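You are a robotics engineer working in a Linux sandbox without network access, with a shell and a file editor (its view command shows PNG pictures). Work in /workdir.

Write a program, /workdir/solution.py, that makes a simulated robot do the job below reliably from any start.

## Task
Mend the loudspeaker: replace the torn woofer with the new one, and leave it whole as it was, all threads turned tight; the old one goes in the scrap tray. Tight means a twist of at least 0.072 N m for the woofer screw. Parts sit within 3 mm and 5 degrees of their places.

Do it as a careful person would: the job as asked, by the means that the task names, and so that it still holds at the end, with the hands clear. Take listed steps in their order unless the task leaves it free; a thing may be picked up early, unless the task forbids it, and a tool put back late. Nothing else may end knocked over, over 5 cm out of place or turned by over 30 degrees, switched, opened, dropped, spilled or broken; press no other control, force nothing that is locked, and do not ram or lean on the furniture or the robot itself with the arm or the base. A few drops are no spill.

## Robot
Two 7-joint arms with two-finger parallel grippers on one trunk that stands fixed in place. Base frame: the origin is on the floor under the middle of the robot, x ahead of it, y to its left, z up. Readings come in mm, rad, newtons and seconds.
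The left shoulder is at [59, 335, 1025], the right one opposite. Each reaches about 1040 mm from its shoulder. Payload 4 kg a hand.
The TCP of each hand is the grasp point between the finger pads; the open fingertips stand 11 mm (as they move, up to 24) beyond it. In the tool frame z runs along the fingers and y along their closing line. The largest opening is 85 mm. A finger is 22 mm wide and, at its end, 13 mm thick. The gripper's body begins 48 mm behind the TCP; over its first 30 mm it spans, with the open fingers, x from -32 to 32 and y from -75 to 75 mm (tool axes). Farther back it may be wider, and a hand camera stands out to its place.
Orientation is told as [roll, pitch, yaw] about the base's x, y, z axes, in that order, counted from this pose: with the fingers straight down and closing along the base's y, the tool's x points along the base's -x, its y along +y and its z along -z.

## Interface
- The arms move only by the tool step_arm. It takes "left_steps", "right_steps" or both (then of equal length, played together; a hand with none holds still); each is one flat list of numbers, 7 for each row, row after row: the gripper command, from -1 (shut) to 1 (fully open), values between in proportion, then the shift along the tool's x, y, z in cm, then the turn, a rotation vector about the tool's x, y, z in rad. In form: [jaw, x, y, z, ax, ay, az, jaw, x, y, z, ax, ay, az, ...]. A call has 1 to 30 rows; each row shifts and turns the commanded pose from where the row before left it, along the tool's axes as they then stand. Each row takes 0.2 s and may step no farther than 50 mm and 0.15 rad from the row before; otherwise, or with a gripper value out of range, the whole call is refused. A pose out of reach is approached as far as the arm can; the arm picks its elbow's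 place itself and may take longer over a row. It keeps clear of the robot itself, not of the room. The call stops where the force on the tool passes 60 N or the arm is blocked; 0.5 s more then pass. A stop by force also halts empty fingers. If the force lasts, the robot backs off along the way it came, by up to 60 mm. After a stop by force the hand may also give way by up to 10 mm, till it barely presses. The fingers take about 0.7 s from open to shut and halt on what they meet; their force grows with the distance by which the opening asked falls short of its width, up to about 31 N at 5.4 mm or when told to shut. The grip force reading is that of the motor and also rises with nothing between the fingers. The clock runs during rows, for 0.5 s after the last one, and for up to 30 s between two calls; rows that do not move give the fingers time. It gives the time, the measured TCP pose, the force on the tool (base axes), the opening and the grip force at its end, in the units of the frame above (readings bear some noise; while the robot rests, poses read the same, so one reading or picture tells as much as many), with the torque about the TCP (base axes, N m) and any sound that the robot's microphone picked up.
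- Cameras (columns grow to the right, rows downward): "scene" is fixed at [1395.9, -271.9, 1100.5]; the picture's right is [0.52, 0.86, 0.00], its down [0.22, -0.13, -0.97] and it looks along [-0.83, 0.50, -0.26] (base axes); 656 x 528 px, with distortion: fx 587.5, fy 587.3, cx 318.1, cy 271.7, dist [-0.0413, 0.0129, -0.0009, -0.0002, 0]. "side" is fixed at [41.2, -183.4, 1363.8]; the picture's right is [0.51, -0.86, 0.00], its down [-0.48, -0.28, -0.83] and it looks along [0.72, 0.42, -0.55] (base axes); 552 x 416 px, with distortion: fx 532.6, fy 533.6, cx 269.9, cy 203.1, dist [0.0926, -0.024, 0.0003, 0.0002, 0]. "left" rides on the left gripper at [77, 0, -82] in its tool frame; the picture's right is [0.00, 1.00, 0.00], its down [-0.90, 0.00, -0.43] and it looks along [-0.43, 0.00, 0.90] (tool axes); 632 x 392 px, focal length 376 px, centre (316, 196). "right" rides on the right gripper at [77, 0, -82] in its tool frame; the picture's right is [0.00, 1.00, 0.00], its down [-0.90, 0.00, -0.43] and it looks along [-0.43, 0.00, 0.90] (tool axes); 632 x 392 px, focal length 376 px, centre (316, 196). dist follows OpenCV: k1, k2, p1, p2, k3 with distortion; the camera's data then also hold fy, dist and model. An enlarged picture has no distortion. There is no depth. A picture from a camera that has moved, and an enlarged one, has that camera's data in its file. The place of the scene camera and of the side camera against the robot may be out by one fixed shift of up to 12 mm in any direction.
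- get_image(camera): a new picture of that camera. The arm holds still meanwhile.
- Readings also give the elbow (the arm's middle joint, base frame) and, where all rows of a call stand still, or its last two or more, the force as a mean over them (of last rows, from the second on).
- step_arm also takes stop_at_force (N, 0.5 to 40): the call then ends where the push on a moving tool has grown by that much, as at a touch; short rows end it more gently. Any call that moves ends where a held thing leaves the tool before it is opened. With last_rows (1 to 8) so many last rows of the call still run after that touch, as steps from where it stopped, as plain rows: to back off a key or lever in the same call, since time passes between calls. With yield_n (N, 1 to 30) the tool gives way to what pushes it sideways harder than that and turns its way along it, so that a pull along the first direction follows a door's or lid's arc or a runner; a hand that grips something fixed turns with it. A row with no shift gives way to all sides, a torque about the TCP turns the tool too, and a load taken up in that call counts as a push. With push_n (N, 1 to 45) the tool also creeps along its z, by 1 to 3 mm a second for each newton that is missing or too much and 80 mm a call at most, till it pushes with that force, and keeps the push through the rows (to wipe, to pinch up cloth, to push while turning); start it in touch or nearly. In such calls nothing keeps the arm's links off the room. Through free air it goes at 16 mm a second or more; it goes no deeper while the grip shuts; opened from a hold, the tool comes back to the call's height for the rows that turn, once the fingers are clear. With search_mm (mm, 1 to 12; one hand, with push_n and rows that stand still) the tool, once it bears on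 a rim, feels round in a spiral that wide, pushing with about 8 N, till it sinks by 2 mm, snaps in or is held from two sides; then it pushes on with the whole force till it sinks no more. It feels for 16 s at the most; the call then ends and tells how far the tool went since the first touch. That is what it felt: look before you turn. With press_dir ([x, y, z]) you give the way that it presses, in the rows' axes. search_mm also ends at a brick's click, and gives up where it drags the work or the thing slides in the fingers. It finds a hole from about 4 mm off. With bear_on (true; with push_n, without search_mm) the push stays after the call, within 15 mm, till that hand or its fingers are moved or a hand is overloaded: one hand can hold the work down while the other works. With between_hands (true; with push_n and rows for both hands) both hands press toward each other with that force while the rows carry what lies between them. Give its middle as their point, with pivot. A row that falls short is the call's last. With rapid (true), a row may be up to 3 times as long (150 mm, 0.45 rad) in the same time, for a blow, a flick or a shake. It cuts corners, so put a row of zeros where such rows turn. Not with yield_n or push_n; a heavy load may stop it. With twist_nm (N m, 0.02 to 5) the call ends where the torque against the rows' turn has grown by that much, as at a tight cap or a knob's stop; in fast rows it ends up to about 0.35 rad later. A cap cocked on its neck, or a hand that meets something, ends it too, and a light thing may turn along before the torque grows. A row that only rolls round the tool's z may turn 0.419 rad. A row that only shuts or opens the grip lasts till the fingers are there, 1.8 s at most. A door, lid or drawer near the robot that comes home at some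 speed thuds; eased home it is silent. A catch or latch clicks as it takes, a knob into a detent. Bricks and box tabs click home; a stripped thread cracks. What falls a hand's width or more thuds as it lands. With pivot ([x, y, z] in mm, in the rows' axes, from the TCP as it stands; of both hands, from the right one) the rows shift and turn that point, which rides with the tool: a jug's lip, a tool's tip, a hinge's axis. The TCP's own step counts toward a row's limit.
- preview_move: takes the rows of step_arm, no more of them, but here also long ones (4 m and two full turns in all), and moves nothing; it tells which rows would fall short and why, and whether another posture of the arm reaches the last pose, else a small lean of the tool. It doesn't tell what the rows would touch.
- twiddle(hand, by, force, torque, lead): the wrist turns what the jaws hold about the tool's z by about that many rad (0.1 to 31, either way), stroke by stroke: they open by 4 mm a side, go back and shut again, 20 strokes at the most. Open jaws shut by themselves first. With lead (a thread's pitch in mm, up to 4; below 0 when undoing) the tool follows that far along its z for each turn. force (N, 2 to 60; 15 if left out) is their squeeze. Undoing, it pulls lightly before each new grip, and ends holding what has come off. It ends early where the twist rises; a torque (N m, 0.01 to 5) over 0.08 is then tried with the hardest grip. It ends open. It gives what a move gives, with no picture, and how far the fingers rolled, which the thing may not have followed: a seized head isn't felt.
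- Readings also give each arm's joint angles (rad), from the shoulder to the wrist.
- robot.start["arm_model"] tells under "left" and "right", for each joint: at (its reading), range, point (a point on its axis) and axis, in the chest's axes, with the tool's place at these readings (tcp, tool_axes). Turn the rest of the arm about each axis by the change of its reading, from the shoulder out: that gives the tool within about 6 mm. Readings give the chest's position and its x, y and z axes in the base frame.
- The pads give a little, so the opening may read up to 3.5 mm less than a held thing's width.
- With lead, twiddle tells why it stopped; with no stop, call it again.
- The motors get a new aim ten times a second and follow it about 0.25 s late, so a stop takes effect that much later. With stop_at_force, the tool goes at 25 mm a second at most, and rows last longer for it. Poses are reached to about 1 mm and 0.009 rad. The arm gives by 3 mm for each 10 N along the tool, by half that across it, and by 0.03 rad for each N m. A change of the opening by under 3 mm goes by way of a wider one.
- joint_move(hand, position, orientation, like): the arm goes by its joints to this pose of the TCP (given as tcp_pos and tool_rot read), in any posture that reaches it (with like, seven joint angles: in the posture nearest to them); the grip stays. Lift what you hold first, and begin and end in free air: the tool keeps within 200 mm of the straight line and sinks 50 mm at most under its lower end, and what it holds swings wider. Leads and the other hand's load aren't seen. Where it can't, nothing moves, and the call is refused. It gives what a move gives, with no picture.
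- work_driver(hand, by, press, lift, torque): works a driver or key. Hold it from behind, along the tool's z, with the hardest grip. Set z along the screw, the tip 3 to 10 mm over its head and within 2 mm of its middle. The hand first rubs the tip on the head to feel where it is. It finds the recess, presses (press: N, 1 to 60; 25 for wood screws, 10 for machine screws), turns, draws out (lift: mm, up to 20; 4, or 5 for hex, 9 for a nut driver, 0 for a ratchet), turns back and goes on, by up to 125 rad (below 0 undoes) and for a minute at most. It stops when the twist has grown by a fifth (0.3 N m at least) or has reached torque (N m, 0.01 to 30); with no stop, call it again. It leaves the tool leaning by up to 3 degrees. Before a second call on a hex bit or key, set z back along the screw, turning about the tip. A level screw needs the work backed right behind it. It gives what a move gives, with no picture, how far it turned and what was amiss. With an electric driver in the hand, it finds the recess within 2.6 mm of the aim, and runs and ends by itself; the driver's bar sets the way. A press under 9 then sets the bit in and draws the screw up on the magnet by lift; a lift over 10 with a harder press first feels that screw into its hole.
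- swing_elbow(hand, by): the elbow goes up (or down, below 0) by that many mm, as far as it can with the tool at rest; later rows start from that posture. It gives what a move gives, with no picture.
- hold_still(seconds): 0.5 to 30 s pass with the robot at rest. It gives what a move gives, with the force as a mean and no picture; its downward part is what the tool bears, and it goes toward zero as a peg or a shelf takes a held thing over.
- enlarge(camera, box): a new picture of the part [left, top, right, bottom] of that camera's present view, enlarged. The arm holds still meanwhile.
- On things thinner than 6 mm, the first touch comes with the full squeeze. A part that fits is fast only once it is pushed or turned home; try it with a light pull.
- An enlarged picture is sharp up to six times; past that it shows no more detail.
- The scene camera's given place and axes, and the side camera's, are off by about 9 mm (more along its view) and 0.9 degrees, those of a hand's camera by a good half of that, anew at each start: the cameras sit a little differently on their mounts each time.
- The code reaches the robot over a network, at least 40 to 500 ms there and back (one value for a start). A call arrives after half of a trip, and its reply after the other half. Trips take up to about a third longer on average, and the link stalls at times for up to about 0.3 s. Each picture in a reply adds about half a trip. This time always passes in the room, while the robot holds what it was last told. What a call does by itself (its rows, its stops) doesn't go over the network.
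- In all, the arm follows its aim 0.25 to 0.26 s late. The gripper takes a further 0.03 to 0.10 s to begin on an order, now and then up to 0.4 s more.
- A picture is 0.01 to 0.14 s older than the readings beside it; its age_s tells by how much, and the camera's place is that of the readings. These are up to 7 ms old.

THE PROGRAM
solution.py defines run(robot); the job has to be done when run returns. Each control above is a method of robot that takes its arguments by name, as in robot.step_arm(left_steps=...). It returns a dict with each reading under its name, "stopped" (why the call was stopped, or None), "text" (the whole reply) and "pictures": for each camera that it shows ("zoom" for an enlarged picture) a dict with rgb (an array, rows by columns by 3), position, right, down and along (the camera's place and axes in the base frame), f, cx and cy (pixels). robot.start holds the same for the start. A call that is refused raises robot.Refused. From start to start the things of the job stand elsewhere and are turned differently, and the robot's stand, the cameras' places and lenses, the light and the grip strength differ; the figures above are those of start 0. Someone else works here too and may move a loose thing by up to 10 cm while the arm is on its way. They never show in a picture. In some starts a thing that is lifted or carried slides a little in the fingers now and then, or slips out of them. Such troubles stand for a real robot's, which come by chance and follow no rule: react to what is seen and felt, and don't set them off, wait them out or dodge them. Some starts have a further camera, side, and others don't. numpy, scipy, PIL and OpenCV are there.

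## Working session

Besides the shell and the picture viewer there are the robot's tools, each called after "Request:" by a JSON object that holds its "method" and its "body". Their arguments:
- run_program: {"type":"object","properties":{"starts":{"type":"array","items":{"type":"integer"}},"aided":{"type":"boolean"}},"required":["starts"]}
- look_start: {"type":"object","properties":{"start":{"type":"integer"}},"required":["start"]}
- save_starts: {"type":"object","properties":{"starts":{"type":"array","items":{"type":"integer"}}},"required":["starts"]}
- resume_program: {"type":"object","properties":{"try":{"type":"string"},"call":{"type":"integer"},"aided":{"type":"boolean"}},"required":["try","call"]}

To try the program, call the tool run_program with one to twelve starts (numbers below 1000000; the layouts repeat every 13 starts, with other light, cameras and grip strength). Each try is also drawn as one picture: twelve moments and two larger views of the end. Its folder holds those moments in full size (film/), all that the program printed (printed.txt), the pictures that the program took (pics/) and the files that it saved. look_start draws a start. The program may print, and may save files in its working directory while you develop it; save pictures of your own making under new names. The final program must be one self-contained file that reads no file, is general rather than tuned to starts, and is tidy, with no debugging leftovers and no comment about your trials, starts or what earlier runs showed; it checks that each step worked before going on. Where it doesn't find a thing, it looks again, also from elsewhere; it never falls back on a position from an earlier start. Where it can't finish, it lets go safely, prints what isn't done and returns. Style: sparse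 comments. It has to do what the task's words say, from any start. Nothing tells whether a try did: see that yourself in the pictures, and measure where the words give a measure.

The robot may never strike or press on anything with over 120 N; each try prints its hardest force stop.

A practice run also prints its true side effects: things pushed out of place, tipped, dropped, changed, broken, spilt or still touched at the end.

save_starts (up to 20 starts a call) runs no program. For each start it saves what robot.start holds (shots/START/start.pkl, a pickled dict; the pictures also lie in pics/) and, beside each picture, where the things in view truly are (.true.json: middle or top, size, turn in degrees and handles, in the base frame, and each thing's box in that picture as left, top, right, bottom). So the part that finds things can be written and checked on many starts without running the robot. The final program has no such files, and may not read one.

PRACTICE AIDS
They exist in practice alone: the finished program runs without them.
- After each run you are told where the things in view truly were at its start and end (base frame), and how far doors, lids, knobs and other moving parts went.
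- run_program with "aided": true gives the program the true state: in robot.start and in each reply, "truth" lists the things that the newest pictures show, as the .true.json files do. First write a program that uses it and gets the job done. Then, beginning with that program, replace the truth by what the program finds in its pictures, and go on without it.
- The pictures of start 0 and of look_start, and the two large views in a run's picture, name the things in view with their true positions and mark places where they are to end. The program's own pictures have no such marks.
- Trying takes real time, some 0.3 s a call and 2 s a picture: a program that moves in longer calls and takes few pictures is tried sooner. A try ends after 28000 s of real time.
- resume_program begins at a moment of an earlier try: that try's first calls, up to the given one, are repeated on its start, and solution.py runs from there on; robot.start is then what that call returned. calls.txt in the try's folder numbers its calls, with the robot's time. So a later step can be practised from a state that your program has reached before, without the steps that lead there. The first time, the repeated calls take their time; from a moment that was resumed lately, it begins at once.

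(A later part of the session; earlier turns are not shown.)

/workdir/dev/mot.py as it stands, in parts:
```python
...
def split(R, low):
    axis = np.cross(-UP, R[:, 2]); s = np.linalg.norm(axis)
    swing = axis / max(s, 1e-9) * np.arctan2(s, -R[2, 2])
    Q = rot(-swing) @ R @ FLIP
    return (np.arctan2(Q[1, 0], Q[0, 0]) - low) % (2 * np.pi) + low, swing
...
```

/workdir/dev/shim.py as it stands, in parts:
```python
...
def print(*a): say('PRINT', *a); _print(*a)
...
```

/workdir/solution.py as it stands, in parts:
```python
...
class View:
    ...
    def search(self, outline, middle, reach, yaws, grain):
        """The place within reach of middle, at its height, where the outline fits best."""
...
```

View /tmp/woofer72.png

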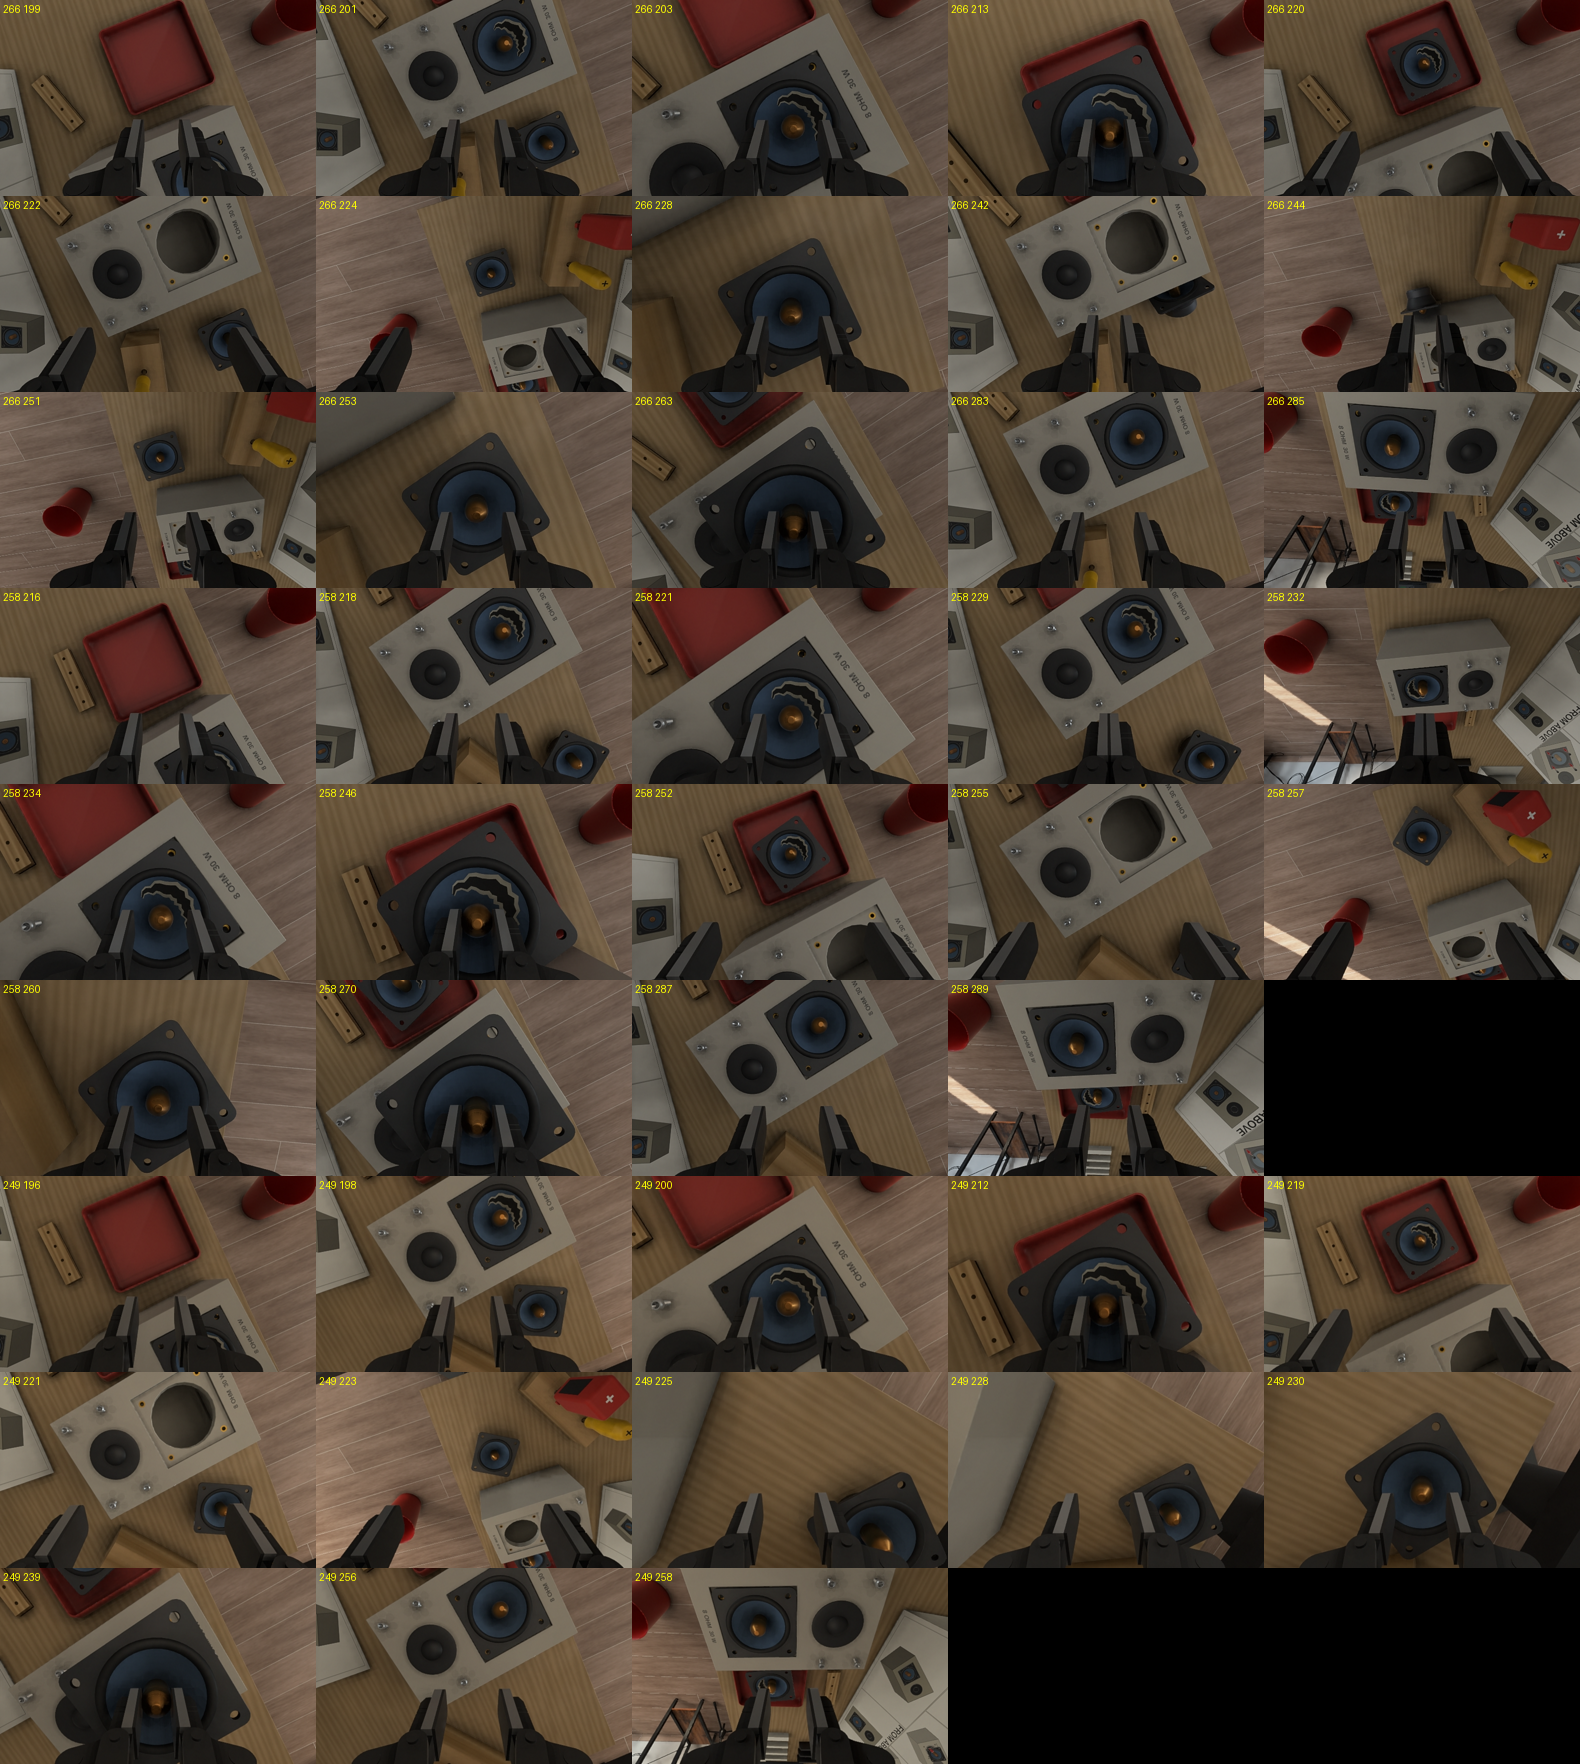

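```bash
cd /workdir && python - <<'E'
from PIL import Image, ImageDraw
import glob,re
rows=[]
for d,(p,q) in (('072_start258',(9,10)),('072_start256',(34,35)),('072_start257',(9,10))):
    fs=sorted(f for f in glob.glob(f'runs/{d}/pics/*.png') if re.search(r'_(left|zoom)\.png',f))
    z=[i for i,f in enumerate(fs) if 'zoom' in f]
    rows.append((d,fs[z[p]+1:z[q]]))
w,h,n=226,140,7
W=Image.new('RGB',(n*w,sum((len(r)+n-1)//n for _,r in rows)*h)); y=0
for d,r in rows:
    for i,f in enumerate(r):
        im=Image.open(f).convert('RGB').resize((w,h)); ImageDraw.Draw(im).text((3,3),d[-3:]+' '+f.split('/')[-1][:3],fill=(255,255,0)); W.paste(im,((i%n)*w,y+(i//n)*h))
    y+=(len(r)+n-1)//n*h
W.save('/tmp/drv72.png'); print(W.size,[len(r) for _,r in rows])
E
cmp solution.py runs/072_start266/solution.py && cmp solution.py runs/067_start243/solution.py && echo identical; grep -nE '\bopen\(|pickle|truth|#.*(start [0-9]|trial|run )' solution.py | head; awk 'length>120' solution.py | wc -l
```

```text
(1582, 840) [12, 13, 11]
identical
0
```

View /tmp/drv72.png

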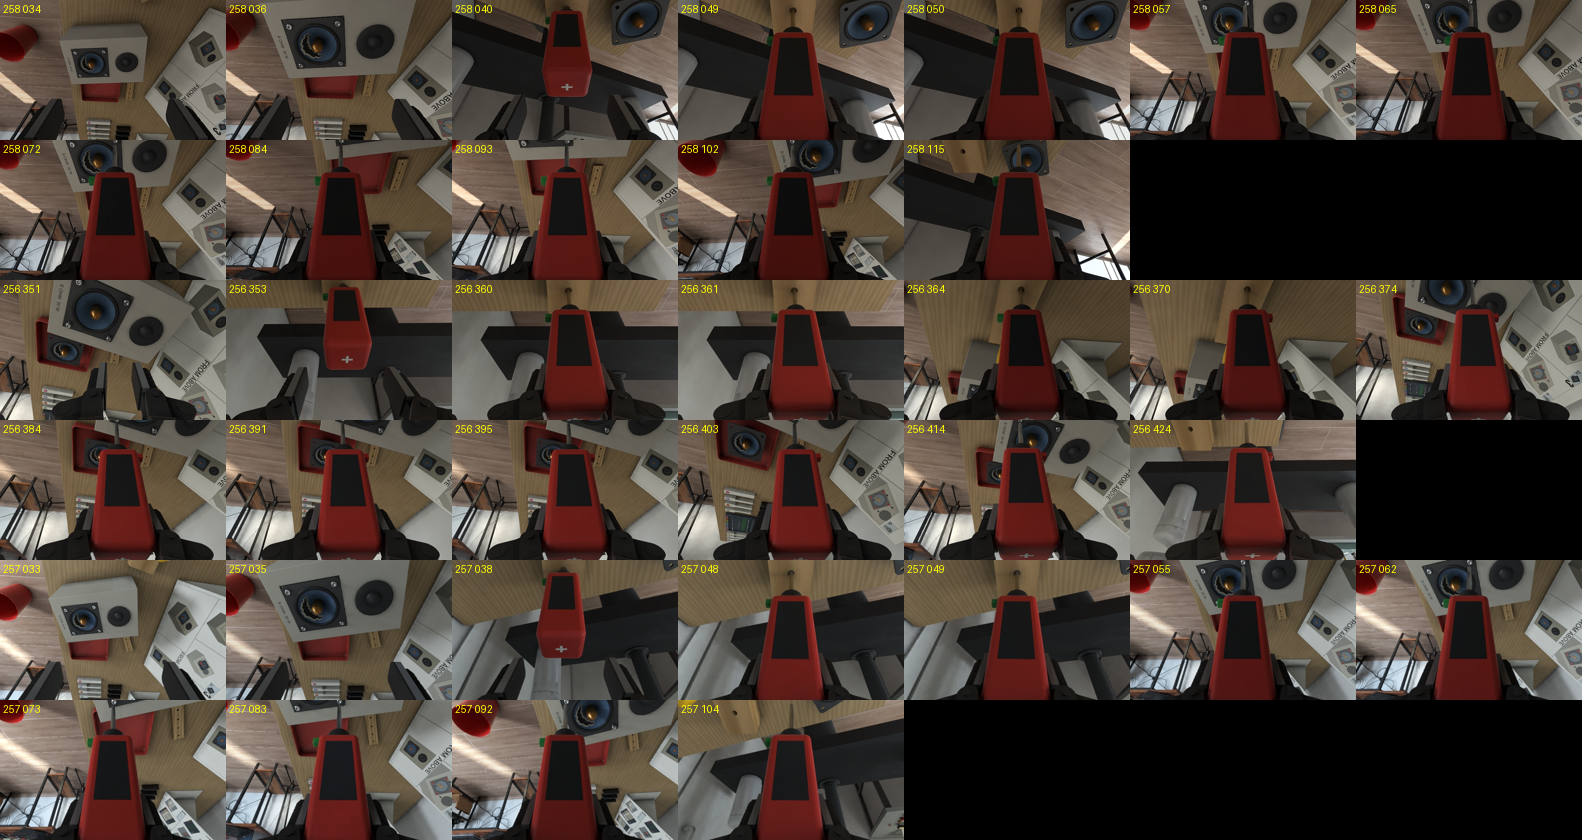

